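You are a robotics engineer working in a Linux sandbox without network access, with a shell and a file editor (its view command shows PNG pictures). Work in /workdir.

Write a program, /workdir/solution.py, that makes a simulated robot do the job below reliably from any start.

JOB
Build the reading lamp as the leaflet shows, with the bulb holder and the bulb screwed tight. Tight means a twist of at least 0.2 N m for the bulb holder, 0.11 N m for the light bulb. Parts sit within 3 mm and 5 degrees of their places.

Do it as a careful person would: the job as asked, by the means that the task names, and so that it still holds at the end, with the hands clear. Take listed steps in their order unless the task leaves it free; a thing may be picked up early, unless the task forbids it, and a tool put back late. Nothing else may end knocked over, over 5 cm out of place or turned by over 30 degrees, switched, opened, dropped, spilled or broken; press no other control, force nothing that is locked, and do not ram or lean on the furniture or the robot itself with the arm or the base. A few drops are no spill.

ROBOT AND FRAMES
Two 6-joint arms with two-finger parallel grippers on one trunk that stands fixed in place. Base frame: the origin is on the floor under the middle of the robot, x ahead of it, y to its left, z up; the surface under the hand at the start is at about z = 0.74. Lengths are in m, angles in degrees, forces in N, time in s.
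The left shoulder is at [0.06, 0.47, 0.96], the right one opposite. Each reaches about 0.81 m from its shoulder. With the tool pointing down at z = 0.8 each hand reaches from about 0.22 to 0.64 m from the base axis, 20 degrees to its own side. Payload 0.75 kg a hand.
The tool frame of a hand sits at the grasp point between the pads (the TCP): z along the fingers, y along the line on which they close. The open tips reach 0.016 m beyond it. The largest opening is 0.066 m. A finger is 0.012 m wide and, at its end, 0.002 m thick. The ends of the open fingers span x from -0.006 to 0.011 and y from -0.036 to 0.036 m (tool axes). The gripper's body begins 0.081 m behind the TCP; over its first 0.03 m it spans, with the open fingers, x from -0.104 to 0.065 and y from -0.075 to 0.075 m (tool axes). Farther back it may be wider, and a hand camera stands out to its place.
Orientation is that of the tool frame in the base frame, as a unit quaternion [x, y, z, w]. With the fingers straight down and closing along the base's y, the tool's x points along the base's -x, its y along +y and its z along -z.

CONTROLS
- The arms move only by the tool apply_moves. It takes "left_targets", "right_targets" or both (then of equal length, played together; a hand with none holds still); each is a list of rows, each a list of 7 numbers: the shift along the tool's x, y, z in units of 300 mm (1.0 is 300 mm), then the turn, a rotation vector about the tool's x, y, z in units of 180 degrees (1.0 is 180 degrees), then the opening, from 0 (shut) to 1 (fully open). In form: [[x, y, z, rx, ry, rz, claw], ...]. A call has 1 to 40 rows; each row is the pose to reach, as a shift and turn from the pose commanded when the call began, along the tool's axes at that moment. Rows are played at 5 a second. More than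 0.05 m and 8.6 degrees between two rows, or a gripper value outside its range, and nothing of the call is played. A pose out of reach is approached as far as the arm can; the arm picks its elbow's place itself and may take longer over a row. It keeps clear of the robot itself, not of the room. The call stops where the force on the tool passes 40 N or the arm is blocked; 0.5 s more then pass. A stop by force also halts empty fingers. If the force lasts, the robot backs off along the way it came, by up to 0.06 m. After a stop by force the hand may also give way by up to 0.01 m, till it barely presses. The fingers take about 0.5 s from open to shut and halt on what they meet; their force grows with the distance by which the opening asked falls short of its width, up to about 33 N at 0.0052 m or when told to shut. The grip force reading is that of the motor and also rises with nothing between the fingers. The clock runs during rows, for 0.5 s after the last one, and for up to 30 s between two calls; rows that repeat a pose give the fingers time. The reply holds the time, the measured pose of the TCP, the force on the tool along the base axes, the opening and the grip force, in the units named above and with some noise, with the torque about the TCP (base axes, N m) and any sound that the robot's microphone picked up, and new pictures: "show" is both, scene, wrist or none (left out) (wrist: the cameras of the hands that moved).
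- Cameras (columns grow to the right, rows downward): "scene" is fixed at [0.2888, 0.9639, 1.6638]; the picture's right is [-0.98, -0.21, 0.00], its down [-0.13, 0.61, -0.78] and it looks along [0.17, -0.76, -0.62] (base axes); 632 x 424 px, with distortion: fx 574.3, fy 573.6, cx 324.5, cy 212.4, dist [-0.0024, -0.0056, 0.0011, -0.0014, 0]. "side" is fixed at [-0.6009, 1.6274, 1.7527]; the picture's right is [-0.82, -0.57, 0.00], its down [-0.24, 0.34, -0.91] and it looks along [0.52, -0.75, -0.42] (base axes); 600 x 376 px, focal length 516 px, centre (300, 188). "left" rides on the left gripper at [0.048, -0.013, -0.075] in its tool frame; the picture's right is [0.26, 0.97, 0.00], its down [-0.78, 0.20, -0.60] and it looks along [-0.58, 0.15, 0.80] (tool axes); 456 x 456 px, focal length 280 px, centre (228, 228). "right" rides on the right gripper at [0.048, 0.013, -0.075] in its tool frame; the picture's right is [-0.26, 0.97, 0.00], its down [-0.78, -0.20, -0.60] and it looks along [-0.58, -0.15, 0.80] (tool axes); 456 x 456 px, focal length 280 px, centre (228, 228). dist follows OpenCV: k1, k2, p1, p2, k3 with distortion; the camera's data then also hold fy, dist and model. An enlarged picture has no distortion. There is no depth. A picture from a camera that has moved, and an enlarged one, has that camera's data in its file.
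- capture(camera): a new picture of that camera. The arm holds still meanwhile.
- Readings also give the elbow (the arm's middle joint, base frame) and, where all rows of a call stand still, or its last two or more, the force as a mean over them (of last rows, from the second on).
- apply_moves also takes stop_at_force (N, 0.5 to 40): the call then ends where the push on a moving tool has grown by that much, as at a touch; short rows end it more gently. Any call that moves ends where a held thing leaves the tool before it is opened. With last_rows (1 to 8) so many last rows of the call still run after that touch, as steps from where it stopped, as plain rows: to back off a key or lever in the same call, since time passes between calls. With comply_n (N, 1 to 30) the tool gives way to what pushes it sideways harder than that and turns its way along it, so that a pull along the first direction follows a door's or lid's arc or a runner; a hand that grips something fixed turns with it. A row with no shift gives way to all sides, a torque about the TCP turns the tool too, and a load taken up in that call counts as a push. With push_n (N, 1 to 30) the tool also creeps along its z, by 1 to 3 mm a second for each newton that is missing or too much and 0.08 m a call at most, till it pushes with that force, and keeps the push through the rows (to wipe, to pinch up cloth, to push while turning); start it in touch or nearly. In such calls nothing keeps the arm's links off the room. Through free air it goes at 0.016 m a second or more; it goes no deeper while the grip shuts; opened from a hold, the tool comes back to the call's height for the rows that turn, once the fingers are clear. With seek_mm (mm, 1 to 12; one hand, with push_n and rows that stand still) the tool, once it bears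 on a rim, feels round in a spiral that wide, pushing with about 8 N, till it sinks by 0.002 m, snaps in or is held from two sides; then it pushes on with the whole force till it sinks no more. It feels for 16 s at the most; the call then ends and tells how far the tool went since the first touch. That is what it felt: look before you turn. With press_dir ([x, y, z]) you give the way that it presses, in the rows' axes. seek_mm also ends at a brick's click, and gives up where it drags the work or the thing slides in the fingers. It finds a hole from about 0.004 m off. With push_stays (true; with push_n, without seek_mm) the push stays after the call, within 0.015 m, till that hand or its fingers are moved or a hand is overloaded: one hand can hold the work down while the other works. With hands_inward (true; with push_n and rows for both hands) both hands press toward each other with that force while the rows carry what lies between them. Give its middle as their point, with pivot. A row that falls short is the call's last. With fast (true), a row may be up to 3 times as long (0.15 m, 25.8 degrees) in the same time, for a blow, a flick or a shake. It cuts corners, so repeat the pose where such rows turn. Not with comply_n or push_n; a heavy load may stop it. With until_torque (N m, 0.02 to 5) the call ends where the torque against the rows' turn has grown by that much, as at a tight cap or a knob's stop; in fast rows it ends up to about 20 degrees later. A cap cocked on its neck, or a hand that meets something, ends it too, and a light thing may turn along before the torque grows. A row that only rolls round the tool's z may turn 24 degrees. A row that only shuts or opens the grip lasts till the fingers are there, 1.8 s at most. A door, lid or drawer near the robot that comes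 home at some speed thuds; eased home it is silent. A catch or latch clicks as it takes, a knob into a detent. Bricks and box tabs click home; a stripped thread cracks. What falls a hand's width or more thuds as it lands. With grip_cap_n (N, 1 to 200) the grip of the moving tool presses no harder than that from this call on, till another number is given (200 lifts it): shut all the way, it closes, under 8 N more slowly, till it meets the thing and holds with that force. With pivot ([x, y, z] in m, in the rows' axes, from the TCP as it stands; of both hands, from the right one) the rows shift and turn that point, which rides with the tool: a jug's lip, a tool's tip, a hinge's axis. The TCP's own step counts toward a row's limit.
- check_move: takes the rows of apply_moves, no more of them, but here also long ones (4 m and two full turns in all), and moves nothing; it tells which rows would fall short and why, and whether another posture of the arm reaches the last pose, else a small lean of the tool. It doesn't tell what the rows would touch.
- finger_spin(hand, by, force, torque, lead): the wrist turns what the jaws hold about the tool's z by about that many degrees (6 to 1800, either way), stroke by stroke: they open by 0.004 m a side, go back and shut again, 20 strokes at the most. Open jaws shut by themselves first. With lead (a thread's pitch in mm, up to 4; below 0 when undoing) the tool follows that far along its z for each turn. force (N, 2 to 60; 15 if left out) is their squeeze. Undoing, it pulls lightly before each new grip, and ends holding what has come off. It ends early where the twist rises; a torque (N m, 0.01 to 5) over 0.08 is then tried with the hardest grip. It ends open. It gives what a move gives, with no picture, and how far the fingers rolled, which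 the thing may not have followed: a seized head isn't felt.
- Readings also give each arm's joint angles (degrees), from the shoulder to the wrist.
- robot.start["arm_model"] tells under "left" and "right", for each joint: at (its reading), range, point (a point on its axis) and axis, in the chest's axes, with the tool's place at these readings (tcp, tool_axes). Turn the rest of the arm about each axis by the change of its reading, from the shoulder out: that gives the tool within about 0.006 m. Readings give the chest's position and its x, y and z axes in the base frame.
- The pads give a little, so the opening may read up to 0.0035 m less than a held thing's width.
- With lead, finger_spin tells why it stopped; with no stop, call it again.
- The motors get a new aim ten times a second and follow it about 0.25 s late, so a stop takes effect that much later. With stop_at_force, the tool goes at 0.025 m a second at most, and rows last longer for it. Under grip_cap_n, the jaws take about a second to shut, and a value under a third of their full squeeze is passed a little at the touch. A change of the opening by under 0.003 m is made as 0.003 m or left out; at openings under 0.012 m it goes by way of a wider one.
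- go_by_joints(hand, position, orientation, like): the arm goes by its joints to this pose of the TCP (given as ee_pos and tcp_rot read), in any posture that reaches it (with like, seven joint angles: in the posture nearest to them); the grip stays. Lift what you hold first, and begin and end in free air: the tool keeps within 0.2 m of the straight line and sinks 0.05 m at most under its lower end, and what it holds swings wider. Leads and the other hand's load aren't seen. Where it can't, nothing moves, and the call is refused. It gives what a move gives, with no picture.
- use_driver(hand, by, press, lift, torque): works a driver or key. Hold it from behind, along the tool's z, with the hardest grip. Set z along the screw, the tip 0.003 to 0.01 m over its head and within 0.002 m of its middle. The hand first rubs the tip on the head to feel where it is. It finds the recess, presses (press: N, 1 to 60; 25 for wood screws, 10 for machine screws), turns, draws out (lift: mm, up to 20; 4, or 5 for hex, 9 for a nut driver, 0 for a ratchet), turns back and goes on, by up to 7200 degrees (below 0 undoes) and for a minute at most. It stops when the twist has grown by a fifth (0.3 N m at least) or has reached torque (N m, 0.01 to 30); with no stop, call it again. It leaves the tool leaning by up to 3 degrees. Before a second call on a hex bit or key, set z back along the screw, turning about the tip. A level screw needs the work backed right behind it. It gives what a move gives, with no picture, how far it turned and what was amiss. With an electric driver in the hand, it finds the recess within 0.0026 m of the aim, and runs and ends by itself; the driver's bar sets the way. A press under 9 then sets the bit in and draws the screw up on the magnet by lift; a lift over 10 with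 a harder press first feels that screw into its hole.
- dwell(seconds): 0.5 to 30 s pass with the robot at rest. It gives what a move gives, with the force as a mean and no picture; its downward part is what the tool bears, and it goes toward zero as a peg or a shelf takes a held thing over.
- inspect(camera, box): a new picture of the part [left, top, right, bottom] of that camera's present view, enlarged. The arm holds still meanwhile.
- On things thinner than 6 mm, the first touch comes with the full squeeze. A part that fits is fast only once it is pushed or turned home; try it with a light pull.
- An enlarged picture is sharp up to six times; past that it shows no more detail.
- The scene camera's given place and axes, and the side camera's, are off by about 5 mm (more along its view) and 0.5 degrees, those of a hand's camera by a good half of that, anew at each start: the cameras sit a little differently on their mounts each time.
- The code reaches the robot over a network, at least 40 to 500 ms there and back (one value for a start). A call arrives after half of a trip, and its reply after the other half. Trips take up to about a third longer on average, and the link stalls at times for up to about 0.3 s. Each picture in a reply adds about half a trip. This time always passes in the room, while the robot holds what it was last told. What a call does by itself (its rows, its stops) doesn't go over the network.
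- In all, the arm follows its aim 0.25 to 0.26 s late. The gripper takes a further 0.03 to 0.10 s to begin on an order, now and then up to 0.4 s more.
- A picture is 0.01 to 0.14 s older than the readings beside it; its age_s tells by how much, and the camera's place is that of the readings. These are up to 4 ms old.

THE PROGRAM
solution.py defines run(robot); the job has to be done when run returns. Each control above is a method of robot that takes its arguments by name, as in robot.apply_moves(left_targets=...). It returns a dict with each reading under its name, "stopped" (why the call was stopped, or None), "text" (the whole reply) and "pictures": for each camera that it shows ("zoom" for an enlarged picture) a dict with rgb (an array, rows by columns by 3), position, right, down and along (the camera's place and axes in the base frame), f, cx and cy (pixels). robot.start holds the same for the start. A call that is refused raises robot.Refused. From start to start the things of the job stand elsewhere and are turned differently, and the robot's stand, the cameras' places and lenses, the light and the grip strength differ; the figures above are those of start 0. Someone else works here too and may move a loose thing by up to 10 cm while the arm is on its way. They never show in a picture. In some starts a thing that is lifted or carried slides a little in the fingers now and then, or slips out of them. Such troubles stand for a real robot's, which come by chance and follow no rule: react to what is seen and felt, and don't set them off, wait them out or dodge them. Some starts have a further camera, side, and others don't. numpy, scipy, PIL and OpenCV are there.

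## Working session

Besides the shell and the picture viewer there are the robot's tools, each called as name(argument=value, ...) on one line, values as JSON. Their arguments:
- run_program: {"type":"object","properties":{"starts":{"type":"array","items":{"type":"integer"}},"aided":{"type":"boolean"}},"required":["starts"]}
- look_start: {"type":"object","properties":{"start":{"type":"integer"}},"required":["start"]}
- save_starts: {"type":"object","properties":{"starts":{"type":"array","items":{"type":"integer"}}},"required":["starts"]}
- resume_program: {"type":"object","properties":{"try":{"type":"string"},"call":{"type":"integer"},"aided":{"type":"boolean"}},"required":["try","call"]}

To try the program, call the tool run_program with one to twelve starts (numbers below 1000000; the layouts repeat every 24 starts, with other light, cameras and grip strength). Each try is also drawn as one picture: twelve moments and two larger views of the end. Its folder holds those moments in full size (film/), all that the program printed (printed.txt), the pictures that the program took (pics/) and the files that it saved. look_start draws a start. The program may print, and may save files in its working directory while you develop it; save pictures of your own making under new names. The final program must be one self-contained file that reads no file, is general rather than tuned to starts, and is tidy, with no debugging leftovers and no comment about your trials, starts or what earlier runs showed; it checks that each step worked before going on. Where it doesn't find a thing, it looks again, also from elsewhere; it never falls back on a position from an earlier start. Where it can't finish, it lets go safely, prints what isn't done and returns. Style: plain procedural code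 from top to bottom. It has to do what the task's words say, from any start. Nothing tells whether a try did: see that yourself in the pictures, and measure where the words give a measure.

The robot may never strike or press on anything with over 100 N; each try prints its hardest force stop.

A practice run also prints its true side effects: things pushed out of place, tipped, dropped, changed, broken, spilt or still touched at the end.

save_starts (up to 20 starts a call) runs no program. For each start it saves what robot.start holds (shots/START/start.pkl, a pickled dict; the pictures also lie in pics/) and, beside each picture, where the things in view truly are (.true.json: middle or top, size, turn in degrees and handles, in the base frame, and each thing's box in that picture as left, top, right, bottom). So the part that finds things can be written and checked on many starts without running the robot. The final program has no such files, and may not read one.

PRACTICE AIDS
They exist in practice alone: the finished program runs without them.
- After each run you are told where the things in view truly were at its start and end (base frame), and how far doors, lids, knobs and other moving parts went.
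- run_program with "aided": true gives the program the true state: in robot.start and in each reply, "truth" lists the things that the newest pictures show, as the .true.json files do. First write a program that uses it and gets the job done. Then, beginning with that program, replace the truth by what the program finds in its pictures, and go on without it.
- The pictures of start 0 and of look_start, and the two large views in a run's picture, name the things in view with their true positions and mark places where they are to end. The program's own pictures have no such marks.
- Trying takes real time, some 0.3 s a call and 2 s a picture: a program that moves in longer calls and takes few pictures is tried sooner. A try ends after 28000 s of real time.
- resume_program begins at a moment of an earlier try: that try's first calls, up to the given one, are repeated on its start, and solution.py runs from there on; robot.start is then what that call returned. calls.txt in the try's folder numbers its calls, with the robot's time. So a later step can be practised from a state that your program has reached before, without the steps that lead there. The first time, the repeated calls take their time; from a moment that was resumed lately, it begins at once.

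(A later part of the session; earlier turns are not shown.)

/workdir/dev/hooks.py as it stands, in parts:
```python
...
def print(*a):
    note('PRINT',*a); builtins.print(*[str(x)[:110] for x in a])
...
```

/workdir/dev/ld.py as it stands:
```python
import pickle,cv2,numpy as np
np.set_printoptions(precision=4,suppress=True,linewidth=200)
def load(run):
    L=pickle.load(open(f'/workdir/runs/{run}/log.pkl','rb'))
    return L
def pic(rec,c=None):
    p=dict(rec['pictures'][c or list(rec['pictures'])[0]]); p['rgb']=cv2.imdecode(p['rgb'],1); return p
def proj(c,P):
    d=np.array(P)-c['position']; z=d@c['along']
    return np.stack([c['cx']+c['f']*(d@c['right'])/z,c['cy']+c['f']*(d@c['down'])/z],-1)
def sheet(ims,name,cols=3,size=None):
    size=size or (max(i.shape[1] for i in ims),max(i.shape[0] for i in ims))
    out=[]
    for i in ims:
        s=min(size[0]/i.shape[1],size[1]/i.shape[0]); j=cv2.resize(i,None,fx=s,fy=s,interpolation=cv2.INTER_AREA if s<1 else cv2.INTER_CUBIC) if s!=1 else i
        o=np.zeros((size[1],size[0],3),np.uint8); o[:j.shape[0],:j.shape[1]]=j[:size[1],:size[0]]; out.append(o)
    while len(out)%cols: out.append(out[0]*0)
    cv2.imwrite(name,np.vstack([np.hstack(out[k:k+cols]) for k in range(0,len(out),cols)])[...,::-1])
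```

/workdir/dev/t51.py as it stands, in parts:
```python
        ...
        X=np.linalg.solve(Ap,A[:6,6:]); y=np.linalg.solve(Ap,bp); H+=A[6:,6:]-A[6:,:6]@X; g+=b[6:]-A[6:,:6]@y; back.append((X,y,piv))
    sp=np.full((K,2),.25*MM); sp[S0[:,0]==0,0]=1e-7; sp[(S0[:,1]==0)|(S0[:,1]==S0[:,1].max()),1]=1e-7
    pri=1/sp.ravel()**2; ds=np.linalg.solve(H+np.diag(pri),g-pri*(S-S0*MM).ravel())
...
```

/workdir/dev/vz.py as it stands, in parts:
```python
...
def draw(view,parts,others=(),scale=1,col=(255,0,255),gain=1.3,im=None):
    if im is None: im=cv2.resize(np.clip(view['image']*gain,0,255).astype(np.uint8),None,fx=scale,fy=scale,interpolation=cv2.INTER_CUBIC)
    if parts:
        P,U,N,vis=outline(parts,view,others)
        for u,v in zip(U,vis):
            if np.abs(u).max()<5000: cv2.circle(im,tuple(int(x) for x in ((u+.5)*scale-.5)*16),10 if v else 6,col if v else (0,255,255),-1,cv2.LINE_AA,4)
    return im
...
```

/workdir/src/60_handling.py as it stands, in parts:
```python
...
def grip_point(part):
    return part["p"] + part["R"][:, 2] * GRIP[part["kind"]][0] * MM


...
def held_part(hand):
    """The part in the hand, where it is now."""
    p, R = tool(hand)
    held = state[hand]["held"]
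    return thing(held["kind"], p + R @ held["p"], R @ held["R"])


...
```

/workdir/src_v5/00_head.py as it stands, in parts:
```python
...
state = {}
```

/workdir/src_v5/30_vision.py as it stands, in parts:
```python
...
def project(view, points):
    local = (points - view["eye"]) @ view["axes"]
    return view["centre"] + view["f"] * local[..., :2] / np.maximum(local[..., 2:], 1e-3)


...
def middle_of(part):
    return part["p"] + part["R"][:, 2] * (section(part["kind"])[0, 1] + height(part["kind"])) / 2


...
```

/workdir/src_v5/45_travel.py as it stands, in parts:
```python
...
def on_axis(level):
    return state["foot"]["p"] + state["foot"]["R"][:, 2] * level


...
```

```bash
cd /workdir/dev; cat >> t51.py <<'E'
ims=[]
for gr in [g for g in groups if g['tag']=='held'][13:15]+[g for g in groups if g['tag']=='lamp'][4:5]+[g for g in groups if g['tag']=='tray'][4:5]:
    v=gr['views'][0]; im=draw(v,[gr['part']],scale=760/v['image'].shape[0],gain=1.7)
    if gr['tag']=='lamp':
        im=draw(v,[gr['part']],scale=4,gain=1.7); c=(project(v,middle_of(gr['part']))*4).astype(int); im=im[max(c[1]-380,0):c[1]+380,max(c[0]-380,0):c[0]+380]
    ims.append(im)
sheet(ims,'a.png',cols=2,size=(760,760))
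E
sed -i 's/sp=np.full((K,2),.25\*MM)/sp=np.full((K,2),.6*MM)/' t51.py; python3 t51.py shade 041_start100 041_start101 041_start102 041_start103 041_start106 041_start107 | tail -2
```

```text
0.8 {'tray': 0.59, 'survey': 0.77, 'held': 0.74, 'lamp': 0.78} {'tray': [-0.8, 0.0, 1.6], 'survey': [0.1, -0.0, 0.2], 'held': [-0.6, -0.4, 0.6], 'lamp': [-1.8, -2.0, 2.1]}
[(-0.0, -0.0), (65.9, -0.0), (64.5, 2.5), (62.3, 6.9), (60.8, 9.8), (54.3, 15.7), (48.9, 20.6), (41.7, 23.7), (33.0, 27.3), (22.0, 29.3), (4.4, 30.8), (5.7, 39.1), (9.8, 40.8), (9.9, 54.0), (7.0, 57.0), (-0.0, 57.0)]
```

View /workdir/dev/a.png

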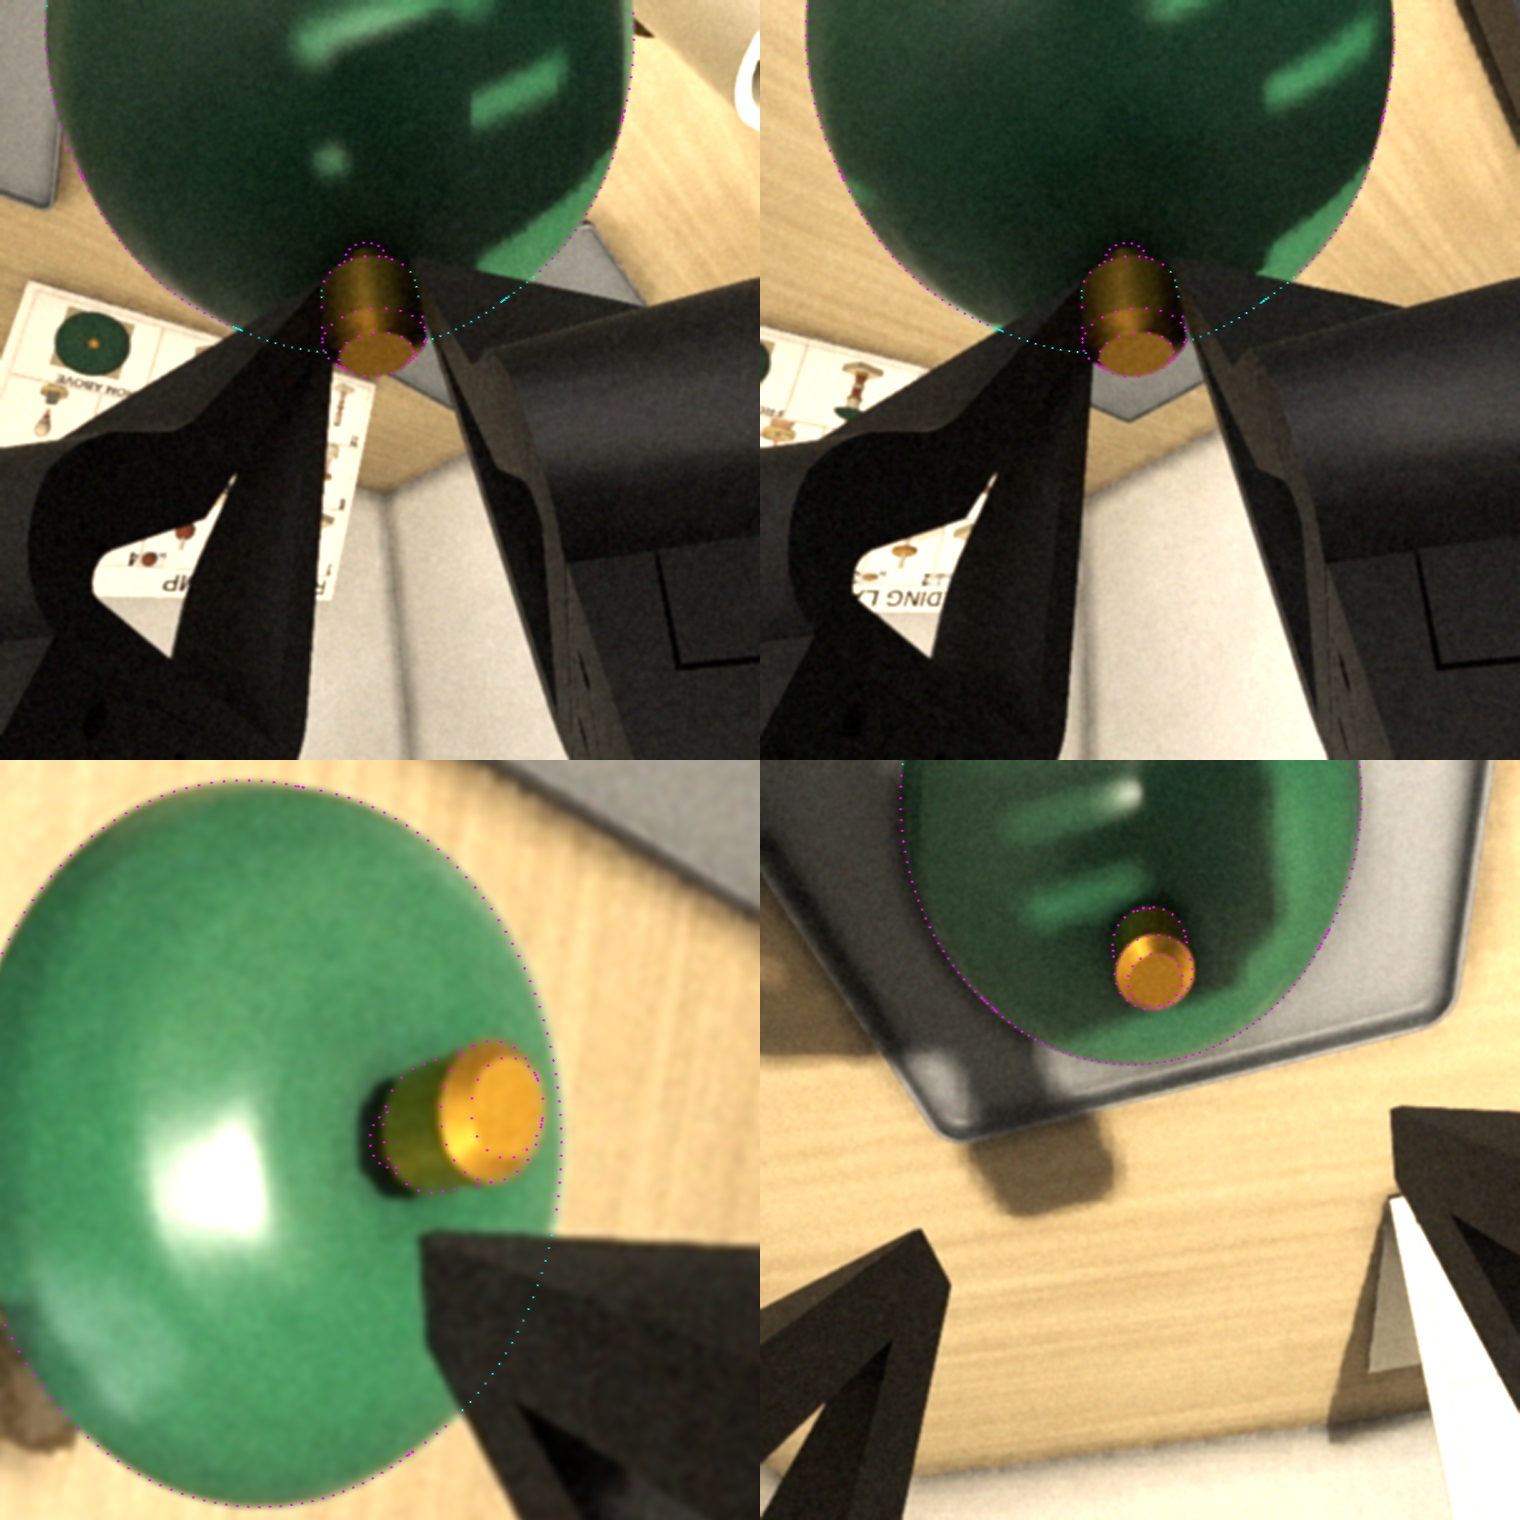

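```bash
cd /workdir/dev; cat > t52.py <<'E'
from vz import *
import re,copy
R=[]
for f in sorted(glob.glob('/workdir/runs/041_start*')+glob.glob('/workdir/runs/032_start*')):
    run=f.split('/')[-1]; notes=open(f+'/notes.txt').read()
    if 'on lamp shade' not in notes: continue
    L={r['n']:r for r in load(run)}; last={}
    for r in L.values():
        if r['pictures']: last.update({t['name']:t for t in r.get('truth',[])})
    F=np.array(last['lamp foot']['centre'][:2]); a=F-[.06,-.47]; a/=np.linalg.norm(a); B=np.array([a,[-a[1],a[0]]])
    o=B@(np.array(last['lamp shade']['centre'][:2])-F)*1e3
    def axis(n,lv=.25):
        state.update(copy.deepcopy(L[n]['state'])); state['reading']=L[n]; return on_axis(lv)[:2]
    nb=int(re.findall(r'#(\d+) regrip',notes)[-1]); ni=int(re.findall(r'#(\d+) in ',notes)[-1]); ns=int(re.findall(r'#(\d+) ===== shade',notes)[-1]); ne=int(re.findall(r'#(\d+) shade ',notes)[-1])
    b,i,s,e=axis(nb,.2),axis(ni),axis(ns),axis(ne-1)
    h=held_part('right'); hp=(h['p']+h['R'][:,2]*.028)[:2]; g=grip_point(state['right']['held'])*1e3
    R.append(np.r_[o,B@(i-b)*1e3,B@(s-b)*1e3,B@(e-b)*1e3,B@(hp-e)*1e3,g]); print(run[-8:],*[f'{x:5.1f}'+(' |' if k%2 and k<10 else '') for k,x in enumerate(R[-1])])
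R=np.array(R); print(R.mean(0).round(2),R.std(0).round(2),sep='\n'); print(np.corrcoef(R.T)[:2].round(2))
E
python3 t52.py
```

```text
_start14  -0.9  -0.5 |   0.2   0.6 |   0.1   1.0 |  -1.5  -0.2 |   0.4  -0.1 |   2.8  -0.5  11.7
_start15   0.0   0.0 |   0.7   0.9 |   0.9   1.3 |   0.7   1.3 |  -0.1  -0.6 |   3.4  -0.8  10.6
_start16  -0.9  -0.5 |  -0.2  -0.3 |  -1.2  -0.2 |  -1.3  -0.5 |   0.1  -0.3 |   3.6  -0.6  10.4
_start17   0.3   1.4 |   0.5   1.3 |   0.9   1.8 |   2.3   1.6 |   0.4  -0.0 |   2.2   0.1  11.0
_start18  -1.4   0.3 |  -1.3   0.6 |  -1.5   0.5 |  -2.9  -1.2 |   0.1  -0.1 |   2.6  -0.4  12.5
_start20  -0.5   0.9 |   0.5   0.6 |   1.2   0.7 |   1.4   2.6 |  -0.3  -0.2 |   0.5   0.0  13.0
_start21  -1.7  -1.0 |  -1.4   1.1 |  -1.0   0.7 |  -3.3  -1.5 |  -0.5   0.2 |   4.6  -0.1  11.2
_start22   2.2   0.2 |   1.0   0.5 |   1.1  -0.1 |   1.3   0.6 |  -0.4  -0.1 |   3.6   1.3  10.5
_start23   1.1   1.9 |  -0.6  -0.0 |  -0.5   1.2 |   0.5   2.6 |  -0.9  -0.4 |   1.4  -0.7  10.8
2_start3   0.3   1.4 |   0.0   1.0 |   0.1   1.5 |   0.2   1.6 |   0.0  -0.0 |   2.6   0.3  11.8
2_start8  -0.3  -1.4 |   1.6   0.0 |   1.9  -0.3 |   2.0  -1.4 |  -0.5   0.0 |   4.2  -2.7  10.7
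start100  -1.4   0.3 |  -0.6  -0.1 |  -1.3   0.1 |  -1.3   0.2 |  -0.2   0.3 |   3.2   0.6  11.1
start101  -0.6   0.8 |   0.6   0.8 |   0.0   1.4 |  -0.0   1.9 |  -1.2   0.3 |   4.0   1.0   9.8
start102  -2.2  -0.2 |  -1.2   0.7 |  -1.1   0.4 |  -2.0  -1.3 |  -0.5   0.0 |   2.7   0.0  10.4
start103  -0.2   2.2 |   0.5   0.5 |  -0.2   0.5 |  -0.7   2.5 |   0.3  -0.6 |   1.5   1.1  11.3
start104  -0.8  -0.5 |   0.7   2.0 |   0.9   1.1 |  -0.0   0.9 |   0.1   0.2 |   5.8   1.0  15.3
start106  -1.7  -1.1 |  -0.2   1.3 |   0.6   1.3 |  -0.6   1.3 |  -0.4   0.2 |   1.6  -1.3  11.5
start107  -2.2  -0.2 |  -1.2   0.9 |  -1.3   1.1 |  -4.0  -0.8 |   0.0   0.1 |   3.4  -1.2  11.5
start108   0.0   0.0 |  -1.8  -0.4 |  -1.3  -0.5 |  -5.6  -3.4 |  -0.5   0.5 |   6.1   0.9  12.2
start109  -0.8  -0.5 |   0.1   0.7 |   0.2   1.1 |  -1.2   1.1 |  -0.3  -0.4 |   1.4  -0.1  11.7
start110  -0.9  -0.5 |   0.7  -0.2 |   0.5   0.1 |   0.7  -0.3 |  -0.1  -0.5 |   0.6  -0.7  11.9
start111  -2.2  -0.2 |  -0.5   0.8 |  -0.4   1.2 |  -1.5   0.6 |  -0.6  -0.0 |   3.0   0.5  12.4
[-0.66  0.12 -0.08  0.6  -0.06  0.72 -0.76  0.37 -0.24 -0.06  2.94 -0.1  11.51]
[1.08 0.94 0.9  0.58 0.96 0.63 1.94 1.52 0.39 0.3  1.45 0.93 1.14]
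[[ 1.    0.48  0.48 -0.18  0.46 -0.07  0.52  0.35 -0.03 -0.23 -0.02  0.24 -0.2 ]
 [ 0.48  1.    0.04 -0.05 -0.07  0.32  0.23  0.61  0.08 -0.27 -0.36  0.47 -0.1 ]]
```

```bash
cd /workdir && ls src dev | head -150 && wc -l src/*.py
```

```text
dev:
a.png
an2.py
an3.py
an4.py
an5.py
an6.py
b.png
c.png
e1.py
e10.py
e11.py
e12.py
e13.py
e14.py
e15.py
e16.py
e17.py
e18.py
e19.py
e2.py
e20.py
e21.py
e22.py
e23.py
e24.py
e25.py
e26.py
e27.py
e28.py
e29.py
e3.py
e30.py
e31.py
e4.py
e5.py
e6.py
e7.py
e8.py
e9.py
ed.py
hooks.py
job.py
kin.py
ld.py
lib0.py
mk.sh
mot.py
o1.txt
o2.txt
ov.py
ov2.py
sh.py
sheet0.png
sheet1.png
t1.py
t10.py
t11.py
t12.py
t13.py
t14.py
t15.py
t16.py
t17.py
t18.py
t19.py
t2.py
t3.py
t30.py
t31.py
t32.py
t33.py
t34.py
t35.py
t36.py
t37.py
t38.py
t39.py
t4.py
t40.py
t41.py
t42.py
t43.py
t44.py
t45.py
t46.py
t47.py
t48.py
t49.py
t5.py
t50.py
t51.py
t52.py
t6.py
t7.py
t8.py
t9.py
tab.py
vz.py

src:
00_head.py
10_kin.py
20_motion.py
30_vision.py
35_search.py
40_calib.py
45_travel.py
50_survey.py
60_handling.py
70_build.py
90_run.py
   63 src/00_head.py
   86 src/10_kin.py
  148 src/20_motion.py
  223 src/30_vision.py
  164 src/35_search.py
   93 src/40_calib.py
  104 src/45_travel.py
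  165 src/50_survey.py
  213 src/60_handling.py
  259 src/70_build.py
  139 src/90_run.py
 1657 total
```

```bash
cd /workdir && cat src/00_head.py src/10_kin.py src/20_motion.py src/30_vision.py
```

```text
"""Build the reading lamp of the leaflet.

The arms first calibrate themselves by looking at the parts from several postures. The right hand then
slides the foot to where both hands reach it from above. Part by part, a hand finds the part, picks it
up, measures how it lies in the fingers, and sets it on the lamp; holder and bulb are screwed tight.
"""
import math
from collections import Counter

import cv2
import numpy as np
from scipy.linalg import block_diag
from scipy.spatial import ConvexHull
from scipy.spatial.transform import Rotation

MM = 0.001
UP = np.array([0.0, 0.0, 1.0])
TABLE = 0.74
TRAY = TABLE + 6 * MM
HANDS = ("left", "right")
FULL_OPEN = 0.066
ERRORS = 15  # of an arm: joint offsets (6), the camera's shift and turn (6), the gripper's shift (3)
KINDS = {"left": ["collar", "ball", "ring", "drum", "ring", "cone"], "right": ["dish", "holder", "bulb", "sleeve", "shade"]}

# The leaflet's order, and the height of each part's underside above the table (mm).
STEPS = [("collar", 30), ("ball", 42.1), ("ring", 78.3), ("drum", 88.4), ("ring", 112.6), ("cone", 122.8), ("dish", 151),
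         ("holder", 155), ("bulb", 175.5), ("sleeve", 155), ("shade", 223)]

# Half sections (radius, height in mm) of the round parts, anticlockwise from the underside.
BORE = 5.5
SECTION = {
    "rod": [(0, 30), (5, 30), (5, 155), (4, 156), (4, 166), (3, 167), (0, 167)],
    "collar": [(BORE, 0), (26, 0), (26, 8), (21, 10), (14, 11.5), (BORE, 12)],
    "ball": [(BORE, 0)] + [(22 * math.cos(a), 18 + 22 * math.sin(a)) for a in np.linspace(-0.958, 0.958, 9)] + [(BORE, 36)],
    "ring": [(BORE, 0), (16, 0), (17, 1), (17, 9), (16, 10), (BORE, 10)],
    "drum": [(BORE, 0), (20.5, 0), (22, 1.5), (22, 22.5), (20.5, 24), (BORE, 24)],
    "cone": [(BORE, 0), (21, 0), (21, 11), (12, 28), (BORE, 28)],
    "dish": [(BORE, 0), (29.5, 0), (29.5, 14), (26.5, 14), (26.5, 4), (BORE, 4)],
    "holder": [(0, 0), (12.6, 0), (13, 33), (12, 34), (8.3, 34), (7.3, 33), (7.3, 14), (0, 14)],
    "bulb": [(0, 0), (6.8, 0), (6.8, 14), (9, 14), (12.2, 25), (15.4, 34), (16, 41), (15, 48), (11, 55), (5.4, 58.8), (0, 59)],
    "sleeve": [(22, 0), (25, 0), (25, 96), (22, 96)],
    "shade": [(0, 0), (66, 0), (63, 7.4), (57, 14), (43, 24.5), (24, 29), (5, 30.6), (5, 39), (10, 40), (10, 54), (7, 57), (0, 57)],
    "slab": [(0, 0), (60, 0), (60, 30), (0, 30)],  # square, not round
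}

# The tilts at which parts lie when they have fallen over (degrees).
FALLEN = {"ball": (50, 70, 90), "drum": (90,), "cone": (90, 118), "holder": (90,), "bulb": (78, 102), "sleeve": (90,)}

# A finger in the tool's axes (x, y behind the pad's tip, z in mm): its corners, and the edges that its camera sees.
FINGER = [(-1.3, 0, 16.4), (8.4, 0, 16.4), (-1.3, 1.9, 16.4), (8.4, 1.9, 16.4),
          (-26.4, 6.9, -53.6), (22.4, 6.9, -53.6), (-26.4, 33, -53.6), (22.4, 33, -53.6)]
FINGER_EDGES = [(0, 4, 0.03, 0.5), (0, 1, 0.15, 0.85), (3, 7, 0.03, 0.3)]  # corners, and the stretch between them

# Materials, and their colours as ranges of log(red/green), log(green/blue) and log(green), less those of the table.
MATERIAL = {"collar": "brass", "ring": "brass", "dish": "brass", "ball": "cherry", "cone": "cherry", "drum": "pale",
            "rod": "steel", "slab": "pale", "sleeve": "pale", "bulb": "pale", "holder": "black", "shade": "green"}
COLOUR = {"brass": [[(-0.1, 0.35), (0.35, 1.6), (-1.8, 1)], [(-0.2, 0.2), (-0.2, 1), (0.58, 2)]],
          "cherry": [[(0.2, 0.7), (-0.1, 0.5), (-2.6, -0.6)]], "pale": [[(-0.05, 0.06), (-0.1, 0.1), (-1.2, 0.5)]],
          "steel": [[(-0.15, 0.02), (-0.25, 0.02), (-1.6, 0.5)]], "black": [[(-0.2, 0.05), (-0.3, 0.05), (-4, -1.4)]],
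          "green": [[(-1, -0.3), (-0.05, 0.45), (-2.2, -0.3)]]}
WORK_AREA = np.array([[0.17, -0.66], [0.8, 0.5]])

state = {}


# ---------------------------------------------------------------- kinematics

def unit(v):
    return np.asarray(v, float) / np.linalg.norm(v)


def turned(rotvec):
    return cv2.Rodrigues(np.asarray(rotvec, float))[0]


def turn_of(R):
    return Rotation.from_matrix(R).as_rotvec()


def attitude(azimuth, tilt, roll=0.0):
    """Tool axes with the fingers leaning from straight down toward an azimuth (degrees)."""
    return Rotation.from_euler("ZYZ", [azimuth, 180 - tilt, roll], degrees=True).as_matrix()


def load_arm(start, hand):
    model, real = start["arm_model"][hand], [0, 1, 3, 4, 5, 6]
    chest = np.array(start["chest position"])
    tcp = np.array(model["tcp"]) + chest
    axes = Rotation.from_matrix(np.array(model["tool_axes"]).T).as_matrix()
    camera = start["pictures"][hand]
    return {
        "real": real, "at": np.radians(model["at"])[real], "range": np.radians(model["range"])[real],
        "axis": [unit(model["axis"][j]) for j in real], "point": np.array(model["point"])[real] + chest,
        "tcp": tcp, "axes": axes,
        "camera_at": axes.T @ (camera["position"] - tcp), "camera_axes": axes.T @ camera_axes(camera),
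        "lens": (camera["rgb"].shape[0], camera["f"]), "tint": np.zeros(3, np.float32),
        "errors": np.zeros(ERRORS), "mount": (np.zeros(6), np.eye(6) * 1e5), "opening": 1.0, "command": None,
        "held": None, "taken_at": None, "moments": [],
    }


def camera_axes(picture):
    return Rotation.from_matrix(np.array([picture["right"], picture["down"], picture["along"]]).T).as_matrix()


def chain(hand, q):
    """Tool position and axes, joint axes and joint points at the joint angles q."""
    arm = state[hand]
    R, shift, axes, points = np.eye(3), np.zeros(3), [], []
    for axis, point, angle in zip(arm["axis"], arm["point"], q - arm["at"]):
        axes.append(R @ axis)
        points.append(R @ point + shift)
        R = R @ turned(axis * angle)
        shift = points[-1] - R @ point
    return R @ arm["tcp"] + shift, R @ arm["axes"], np.array(axes), np.array(points)


def solve_joints(hand, p, R, q):
    """Joint angles near q that put the tool at p, R."""
    q = np.array(q, float)
    for _ in range(80):
        at, axes_now, axes, points = chain(hand, q)
        miss = np.r_[p - at, turn_of(R @ axes_now.T)]
        if np.abs(miss).max() < 1e-6:
            break
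        J = np.vstack([np.cross(axes, at - points).T, axes.T])
        step = np.linalg.solve(J.T @ J + 1e-6 * np.eye(6), J.T @ miss)
        q += step * min(1.0, 0.3 / np.abs(step).max())
    return q


def true_tool(hand, q, errors=None):
    """Where the tool really is when the joints read q."""
    errors = state[hand]["errors"] if errors is None else errors
    p, R = chain(hand, q + errors[:6])[:2]
    return p + R @ errors[12:], R


def true_joints(hand, p, R, q):
    """The joint readings near q at which the tool really is at p, R."""
    errors = state[hand]["errors"]
    return solve_joints(hand, p - R @ errors[12:], R, q + errors[:6]) - errors[:6]


def true_camera(hand, q, errors=None):
    arm = state[hand]
    errors = arm["errors"] if errors is None else errors
    p, R = true_tool(hand, q, errors)
    return p + R @ (arm["camera_at"] + errors[6:9]), R @ turned(errors[9:12]) @ arm["camera_axes"]


# ---------------------------------------------------------------- moving

class Trouble(Exception):
    """A step that cannot be finished as planned."""


# Half width of each joint's friction band (the shoulder's grows with its load), and the joints' stiffness (N m/rad).
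FRICTION = np.radians([0.17, 1.2, 0.42, 0.15, 0.22, 0.2])
STIFFNESS = np.array([140, 190, 210, 30, 40, 14])


def call(name, **arguments):
    try:
        reply = getattr(state["robot"], name)(**arguments)
    except state["robot"].Refused as refusal:
        raise Trouble(f"the robot refused a move ({refusal})") from None
    state["reading"].update({key: value for key, value in reply.items() if key != "pictures"})
    return reply


def joints(hand):
    """The joint angles as read, refined by the finer reading of the tool's pose."""
    reading = state["reading"]
    coarse = np.radians(reading[hand + "_joint angles"])[state[hand]["real"]]
    R = Rotation.from_quat(reading[hand + "_tcp_rot"]).as_matrix()
    return solve_joints(hand, np.array(reading[hand + "_ee_pos"]), R, coarse)


def tool(hand):
    return true_tool(hand, joints(hand))


def opening(hand):
    return state["reading"][hand + "_gripper_width"]


def bearing(hand, p):
    """The azimuth of p as seen from the hand's shoulder."""
    away = np.asarray(p) - state[hand]["point"][1]
    return math.degrees(math.atan2(away[1], away[0]))


def heading(azimuth):
    return np.array([math.cos(math.radians(azimuth)), math.sin(math.radians(azimuth)), 0])


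def posture(hand, p, R):
    """Joint readings that put the tool at p, R with the elbow up, or None if that is out of easy reach."""
    arm = state[hand]
    wrist = p - 0.2 * R[:, 2]
    if np.linalg.norm(wrist - arm["point"][1]) > 0.594:
        return None
    for pitch in (70, -30):
        q = np.radians([bearing(hand, wrist) * arm["axis"][0][2], 20, 85, 0, pitch, 0])
        _, R0, axes, _ = chain(hand, q)
        q[5] = turn_of(R @ R0.T) @ axes[5]
        q = (true_joints(hand, p, R, q) + np.pi) % (2 * np.pi) - np.pi
        inside = (q > arm["range"][:, 0] + 0.07).all() and (q < arm["range"][:, 1] - 0.07).all()
        if inside and abs(q[3]) < np.radians(100) and np.linalg.norm(true_tool(hand, q)[0] - p) < MM:
            return q
    return None


def sag_and_friction(hand, q):
    """What to add to the command against gravity, and against friction in the way of motion."""
    p, R, axes, points = chain(hand, q)
    weights = [((points[1] + points[2]) / 2, 7.8), ((points[2] + points[4]) / 2, 7.8), (p - 0.13 * R[:, 2], 8.8)]
    shoulder, elbow = (sum(np.cross(at - points[j], -weight * UP) @ axes[j] for at, weight in weights[j - 1:]) for j in (1, 2))
    return -np.radians([0, 0.19 * shoulder, 0.09 * elbow, 0, 0, 0]), FRICTION * [1, 0.45 + 0.07 * abs(shoulder), 1, 1, 1, 1]


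def holding_at(hand, q, push=0.0):
    """The joint command that keeps the arm at q, pressing down with a force (N)."""
    p, _, axes, points = chain(hand, q)
    return q + sag_and_friction(hand, q)[0] - np.cross(axes, p - points) @ UP * push / STIFFNESS


def heed(hand, reply):
    """After a stop, or where a move falls short, the robot holds the hand where it is."""
    if reply["stopped"] or "out of reach" in reply["text"]:
        state[hand]["command"] = chain(hand, holding_at(hand, joints(hand)))[:2]
        raise Trouble(f"the {hand} arm {reply['stopped'] or 'fell short'}")


def play(hand, commands):
    """Send joint commands as rows, and keep track of the commanded pose."""
    arm = state[hand]
    for first in range(0, len(commands), 40):
        p0, R0 = arm["command"]
        poses = [chain(hand, q)[:2] for q in commands[first:first + 40]]
        rows = [np.r_[R0.T @ (p - p0) / 0.3, turn_of(R0.T @ R) / np.pi, arm["opening"]].tolist() for p, R in poses]
        reply = call("apply_moves", **{hand + "_targets": rows})
        arm["command"] = poses[-1]
        heed(hand, reply)


def swing_to(hand, q):
    """Go through free air by the joints; this also makes the commanded pose known exactly."""
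    p, R = chain(hand, holding_at(hand, q))[:2]
    reply = call("go_by_joints", hand=hand, position=p.tolist(), orientation=Rotation.from_matrix(R).as_quat().tolist(),
                 like=np.insert(np.degrees(q), 2, 0).tolist())
    state[hand]["command"] = p, R
    heed(hand, reply)


def glide(hand, p, R=None, step=0.012):
    """Go along a straight line, leading each moving joint by its friction and easing off at the end."""
    path = [joints(hand)]
    p0, R0 = true_tool(hand, path[0])
    turn = np.zeros(3) if R is None else turn_of(R @ R0.T)
    count = math.ceil(1.57 * max(np.linalg.norm(p - p0) / step, np.degrees(np.linalg.norm(turn)) / 4.5)) + 1
    for share in 0.5 - 0.5 * np.cos(np.pi * np.arange(1, count + 1) / count):
        path.append(true_joints(hand, p0 + (p - p0) * share, turned(turn * share) @ R0, path[-1]))
    commands = []
    for i in range(1, count + 1):
        sag, friction = sag_and_friction(hand, path[i])
        way = np.clip((path[min(count, i + 2)] - path[max(0, i - 3)]) / np.radians(0.06), -1, 1)
        commands.append(path[i] + sag + friction * way)
    play(hand, commands + commands[-1:] * 2 + [path[-1] + sag])


def settle(hand, p, R, across=0.5 * MM, along=1.2 * MM, tries=6):
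    """Glide to p, R until the hand is there within the given distances, sideways and in height."""
    for _ in range(tries):
        miss = tool(hand)[0] - p
        if math.hypot(miss[0], miss[1]) < across and abs(miss[2]) < along and np.linalg.norm(turn_of(R @ tool(hand)[1].T)) < 0.02:
            return
        glide(hand, p, R)


def turn_about(hand, q, pivot, axis, degrees, lead=0.0, push=0.0):
    """Turn the hand from q about a line, going along it by the lead for each turn; gives the new q."""
    p, R = true_tool(hand, q)
    commands = []
    for share in np.linspace(0, degrees / 360, math.ceil(abs(degrees) / 8) + 1):
        turn = turned(axis * share * 2 * np.pi)
        q = true_joints(hand, pivot + turn @ (p - pivot) + axis * lead * share, turn @ R, q)
        commands.append(holding_at(hand, q, push))
    play(hand, commands)
    return q


def set_opening(hand, width, force=200):
    arm = state[hand]
    arm["opening"] = float(np.clip(width / FULL_OPEN, 0, 1))
    heed(hand, call("apply_moves", grip_cap_n=force, **{hand + "_targets": [[0, 0, 0, 0, 0, 0, arm["opening"]]] * 3}))


# ---------------------------------------------------------------- outlines in pictures

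def make_view(hand, picture, reading):
    """A hand camera's picture together with the joint angles and the opening at which it was taken."""
    arm = state[hand]
    R = camera_axes(picture) @ arm["camera_axes"].T
    guess = np.radians(reading[hand + "_joint angles"])[arm["real"]]
    view = {"hand": hand, "q": solve_joints(hand, picture["position"] - R @ arm["camera_at"], R, guess),
            "opening": reading[hand + "_gripper_width"], "f": picture["f"],
            "centre": np.array([picture["cx"], picture["cy"]]) - 0.5,
            "image": cv2.GaussianBlur(np.asarray(picture["rgb"], np.float32), (0, 0), 0.8)}
    return placed_view(view)


def placed_view(view):
    view["eye"], view["axes"] = true_camera(view["hand"], view["q"])
    view["tool"] = true_tool(view["hand"], view["q"])
    view["fingers"] = [ConvexHull(finger_corners(side, view["opening"], 1.2 * MM)).equations for side in (1, -1)]
    return view


def project(view, points):
    local = (points - view["eye"]) @ view["axes"]
    return view["centre"] + view["f"] * local[..., :2] / np.maximum(local[..., 2:], 1e-3)


def sample(image, pixels):
    flat = pixels.reshape(-1, pixels.shape[-2], 2).astype(np.float32)
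    values = cv2.remap(image, flat[..., 0], flat[..., 1], cv2.INTER_LINEAR, borderMode=cv2.BORDER_REPLICATE)
    return values.reshape(pixels.shape[:-1] + image.shape[2:])


def in_frame(view, pixels, margin=3):
    rows, columns = view["image"].shape[:2]
    return (pixels > margin).all(-1) & (pixels < [columns - 1 - margin, rows - 1 - margin]).all(-1)


def thing(kind, p, R=None):
    """A part with the middle of its underside at p."""
    return {"kind": kind, "p": np.array(p, float), "R": np.eye(3) if R is None else R}


def without(parts, part):
    return [other for other in parts if other is not part]


def section(kind):
    return np.array(SECTION[kind], float) * MM


def radius(kind):
    return section(kind)[:, 0].max()


def height(kind):
    return section(kind)[:, 1].max()


def round_outline(kind, eye, spacing):
    """Points and tangents (in the part's axes) of the silhouette and the sharp rims seen from the eye."""
    corners = section(kind)
    sides = np.roll(corners, -1, 0) - corners
    normals = np.c_[sides[:, 1], -sides[:, 0]] / np.linalg.norm(sides, axis=1)[:, None]
    away, bearing = math.hypot(eye[0], eye[1]) + 1e-9, math.atan2(eye[1], eye[0])
    points, tangents = [], []
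    for i, (r, z) in enumerate(corners):
        before, after = normals[i - 1], normals[i]
        if r > 0:
            angle = np.linspace(0, 2 * np.pi, max(16, int(2 * np.pi * r / spacing)), endpoint=False)
            faces = [n[0] * (away * np.cos(angle) - r) + n[1] * (eye[2] - z) > 0 for n in (before, after)]
            convex = before[0] * after[1] - before[1] * after[0] > 0
            seen = ((faces[0] != faces[1]) & convex) | (faces[0] & faces[1] & (before @ after < 0.75))
            c, s = np.cos(angle[seen] + bearing), np.sin(angle[seen] + bearing)
            points.append(np.c_[r * c, r * s, np.full(len(c), z)])
            tangents.append(np.c_[-s, c, 0 * c])
        grazing = (r * after[0] - after[1] * (eye[2] - z)) / (after[0] * away) if after[0] > 0.05 else 2
        if abs(grazing) < 1:
            count = int(np.linalg.norm(sides[i]) / spacing + 0.7)
            line = corners[i] + (np.arange(count)[:, None] + 0.5) / max(count, 1) * sides[i]
            for angle in (bearing + math.acos(grazing), bearing - math.acos(grazing)):
                c, s = math.cos(angle), math.sin(angle)
                points.append(np.c_[line[:, 0] * c, line[:, 0] * s, line[:, 1]])
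                tangents.append(np.tile(unit([sides[i][0] * c, sides[i][0] * s, sides[i][1]]), (count, 1)))
    return np.vstack(points), np.vstack(tangents)


def slab_outline(eye, spacing):
    half, top = radius("slab"), height("slab")
    run = np.arange(-half + spacing, half - spacing / 2, spacing)[:, None]
    points, tangents = [], []
    for out in np.array([[1, 0, 0], [0, 1, 0], [-1, 0, 0], [0, -1, 0]], float):
        along = np.cross(UP, out)
        for z in (top, 0) if eye @ out > half else (top,):
            points.append(out * half + UP * z + run * along)
            tangents.append(np.tile(along, (len(run), 1)))
    return np.vstack(points), np.vstack(tangents)


def hidden_by_part(part, points, eye):
    """Which of the points the part hides from the eye."""
    kind = part["kind"]
    if kind not in state["solids"]:
        solid = np.zeros((900, 460), np.uint8)
        cv2.fillPoly(solid, [np.round(section(kind) / MM * 5 * 16).astype(np.int32) + [0, 16 * 5]], 1, shift=4)
        state["solids"][kind] = cv2.erode(solid, np.ones((3, 3), np.uint8)) > 0
    start = (points - part["p"]) @ part["R"]
    ray = (eye - points) @ part["R"]
    ray /= np.linalg.norm(ray, axis=1)[:, None]
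    wide = section(kind)[:, 0].max()
    flat = np.maximum((ray[:, :2] ** 2).sum(1), 1e-6)
    nearest = -(start[:, :2] * ray[:, :2]).sum(1) / flat
    half = wide / np.sqrt(flat)
    near, far = np.maximum(nearest - half, 0.8 * MM), np.clip(nearest + half, 0.8 * MM, 0.4)
    close = np.linalg.norm(start[:, :2] + nearest[:, None] * ray[:, :2], axis=1) < wide
    steps = near[close, None] + np.maximum(far - near, 0)[close, None] * np.linspace(0, 1, 60)
    local = start[close, None] + steps[..., None] * ray[close, None]
    row = np.clip(local[..., 2] / MM * 5 + 5.5, 0, 899).astype(int)
    column = np.clip(np.hypot(local[..., 0], local[..., 1]) / MM * 5 + 0.5, 0, 459).astype(int)
    close[close] = state["solids"][kind][row, column].any(1)
    return close


def finger_corners(side, opening, grow=0.0):
    corners = np.array(FINGER, float) * MM
    corners += grow * np.sign(corners - corners[:4].mean(0) + [0, 0, 1 * MM])
    return (corners + [0, opening / 2, 0]) * [1, side, 1]


def hidden_by_fingers(view, points):
    hidden = np.zeros(len(points), bool)
    p, R = view["tool"]
    eye, local = (view["eye"] - p) @ R, (points - p) @ R
    for planes in view["fingers"]:
        a = planes[:, :3] @ eye + planes[:, 3]
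        b = local @ planes[:, :3].T + planes[:, 3]
        cross = a / np.where(np.abs(a - b) < 1e-12, 1e-12, a - b)
        hidden |= np.where(b < a, cross, 0).max(1) < np.where(b > a, cross, 1).min(1)
    return hidden


def outline(parts, view, others=(), spacing=None):
    """The visible outline of the parts: points in the base frame, their pixels and the normals there."""
    points, tangents = [], []
    for part in parts:
        eye = (view["eye"] - part["p"]) @ part["R"]
        gap = spacing or max(0.6 * MM, radius(part["kind"]) / 25, 2 * np.linalg.norm(eye) / view["f"])
        local, along = slab_outline(eye, gap) if part["kind"] == "slab" else round_outline(part["kind"], eye, gap)
        points.append(part["p"] + local @ part["R"].T)
        tangents.append(along @ part["R"].T)
    points, tangents = np.vstack(points), np.vstack(tangents)
    for part in list(parts) + list(others):
        keep = ~hidden_by_part(part, points, view["eye"])
        points, tangents = points[keep], tangents[keep]
    pixels = project(view, points)
    along = project(view, points + 1e-4 * tangents) - pixels
    normals = along[:, ::-1] * [1, -1] / (np.linalg.norm(along, axis=1)[:, None] + 1e-12)
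    visible = in_frame(view, pixels) & ~hidden_by_fingers(view, points)
    return points, pixels, normals, visible


def find_edges(view, pixels, normals, reach):
    """For each outline point, how far along its normal the best edge lies, and how clear it is (0 to 1)."""
    step = max(0.5, reach / 16)
    offsets = np.arange(-round(reach / step) - 2, round(reach / step) + 3) * step
    line = pixels[:, None] + offsets[None, :, None] * normals[:, None]
    across = normals[:, None, ::-1] * [1, -1]
    colours = sum(sample(view["image"], line + k * across) for k in (-1.2, 0, 1.2)) / 3
    slope = (colours[:, 2:] - colours[:, :-2]) / (2 * step) / (colours.mean(1, keepdims=True) + 25)
    strength = np.linalg.norm(slope, axis=2)
    middle, offsets = strength[:, 1:-1], offsets[2:-2]
    peak = (middle >= strength[:, :-2]) & (middle > strength[:, 2:])
    clear = middle ** 2 / (middle ** 2 + 0.04 ** 2)
    best = (peak * clear * middle ** 0.25 * np.exp(-(offsets / reach) ** 2)).argmax(1)
    rows = np.arange(len(pixels))
    a, b, c = (strength[rows, best + k] for k in (0, 1, 2))
    fine = np.clip((a - c) / np.minimum(2 * (a - 2 * b + c), -1e-9), -0.5, 0.5)
    return offsets[best] + fine * step, clear[rows, best] * peak[rows, best]


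def moved(part, pivot, shift, rotvec):
    R = turned(rotvec)
    return thing(part["kind"], pivot + shift + R @ (part["p"] - pivot), R @ part["R"])


def middle_of(part):
    return part["p"] + part["R"][:, 2] * (section(part["kind"])[0, 1] + height(part["kind"])) / 2


def fit_outline(parts, views, spread, reaches, others=()):
    """Shift and turn the parts as one body till their outline lies on the edges in the views.

    spread: how far the body may be off (3 shifts, 3 turns); reaches: how far edges are sought (m), pass
    by pass. Gives the moved parts and the share of the outline that found an edge.
    """
    pivot, total, share = middle_of(parts[0]), np.zeros(6), 0.0
    for reach in reaches:
        J, miss, clear, scale = [], [], [], []
        for view in views:
            points, pixels, normals, visible = outline(parts, view, others)
            if visible.sum() < 8:
                continue
            points, pixels, normals = points[visible], pixels[visible], normals[visible]
            per_m = view["f"] / np.median((points - view["eye"]) @ view["axes"][:, 2])
            span = max(reach * per_m, 1.5)
            offset, weight = find_edges(view, pixels, normals, span)
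            pull = np.stack([((project(view, points + 1e-5 * e) - pixels) * normals).sum(1) for e in np.eye(3)], 1) / 1e-5
            J.append(np.c_[pull, np.cross(points - pivot, pull)])
            miss.append(offset)
            clear.append(weight)
            scale.append(np.full(len(offset), max(span / 4, 0.5)))
        if not J:
            return parts, 0.0
        J, miss, clear, scale = np.vstack(J), np.concatenate(miss), np.concatenate(clear), np.concatenate(scale)
        step = np.zeros(6)
        for soft in (4, 2, 1, 1, 1):
            w = clear / (1 + ((miss - J @ step) / (soft * scale)) ** 2) ** 2 / (2 * scale) ** 2
            step = np.linalg.solve((J.T * w) @ J + np.diag(1 / np.square(spread)), (J.T * w) @ miss - total / np.square(spread))
        share = float(np.mean(clear * (np.abs(miss - J @ step) < 1.6 * scale)))
        parts = [moved(part, pivot, step[:3], step[3:]) for part in parts]
        pivot, total = pivot + step[:3], total + step
    return parts, share
```

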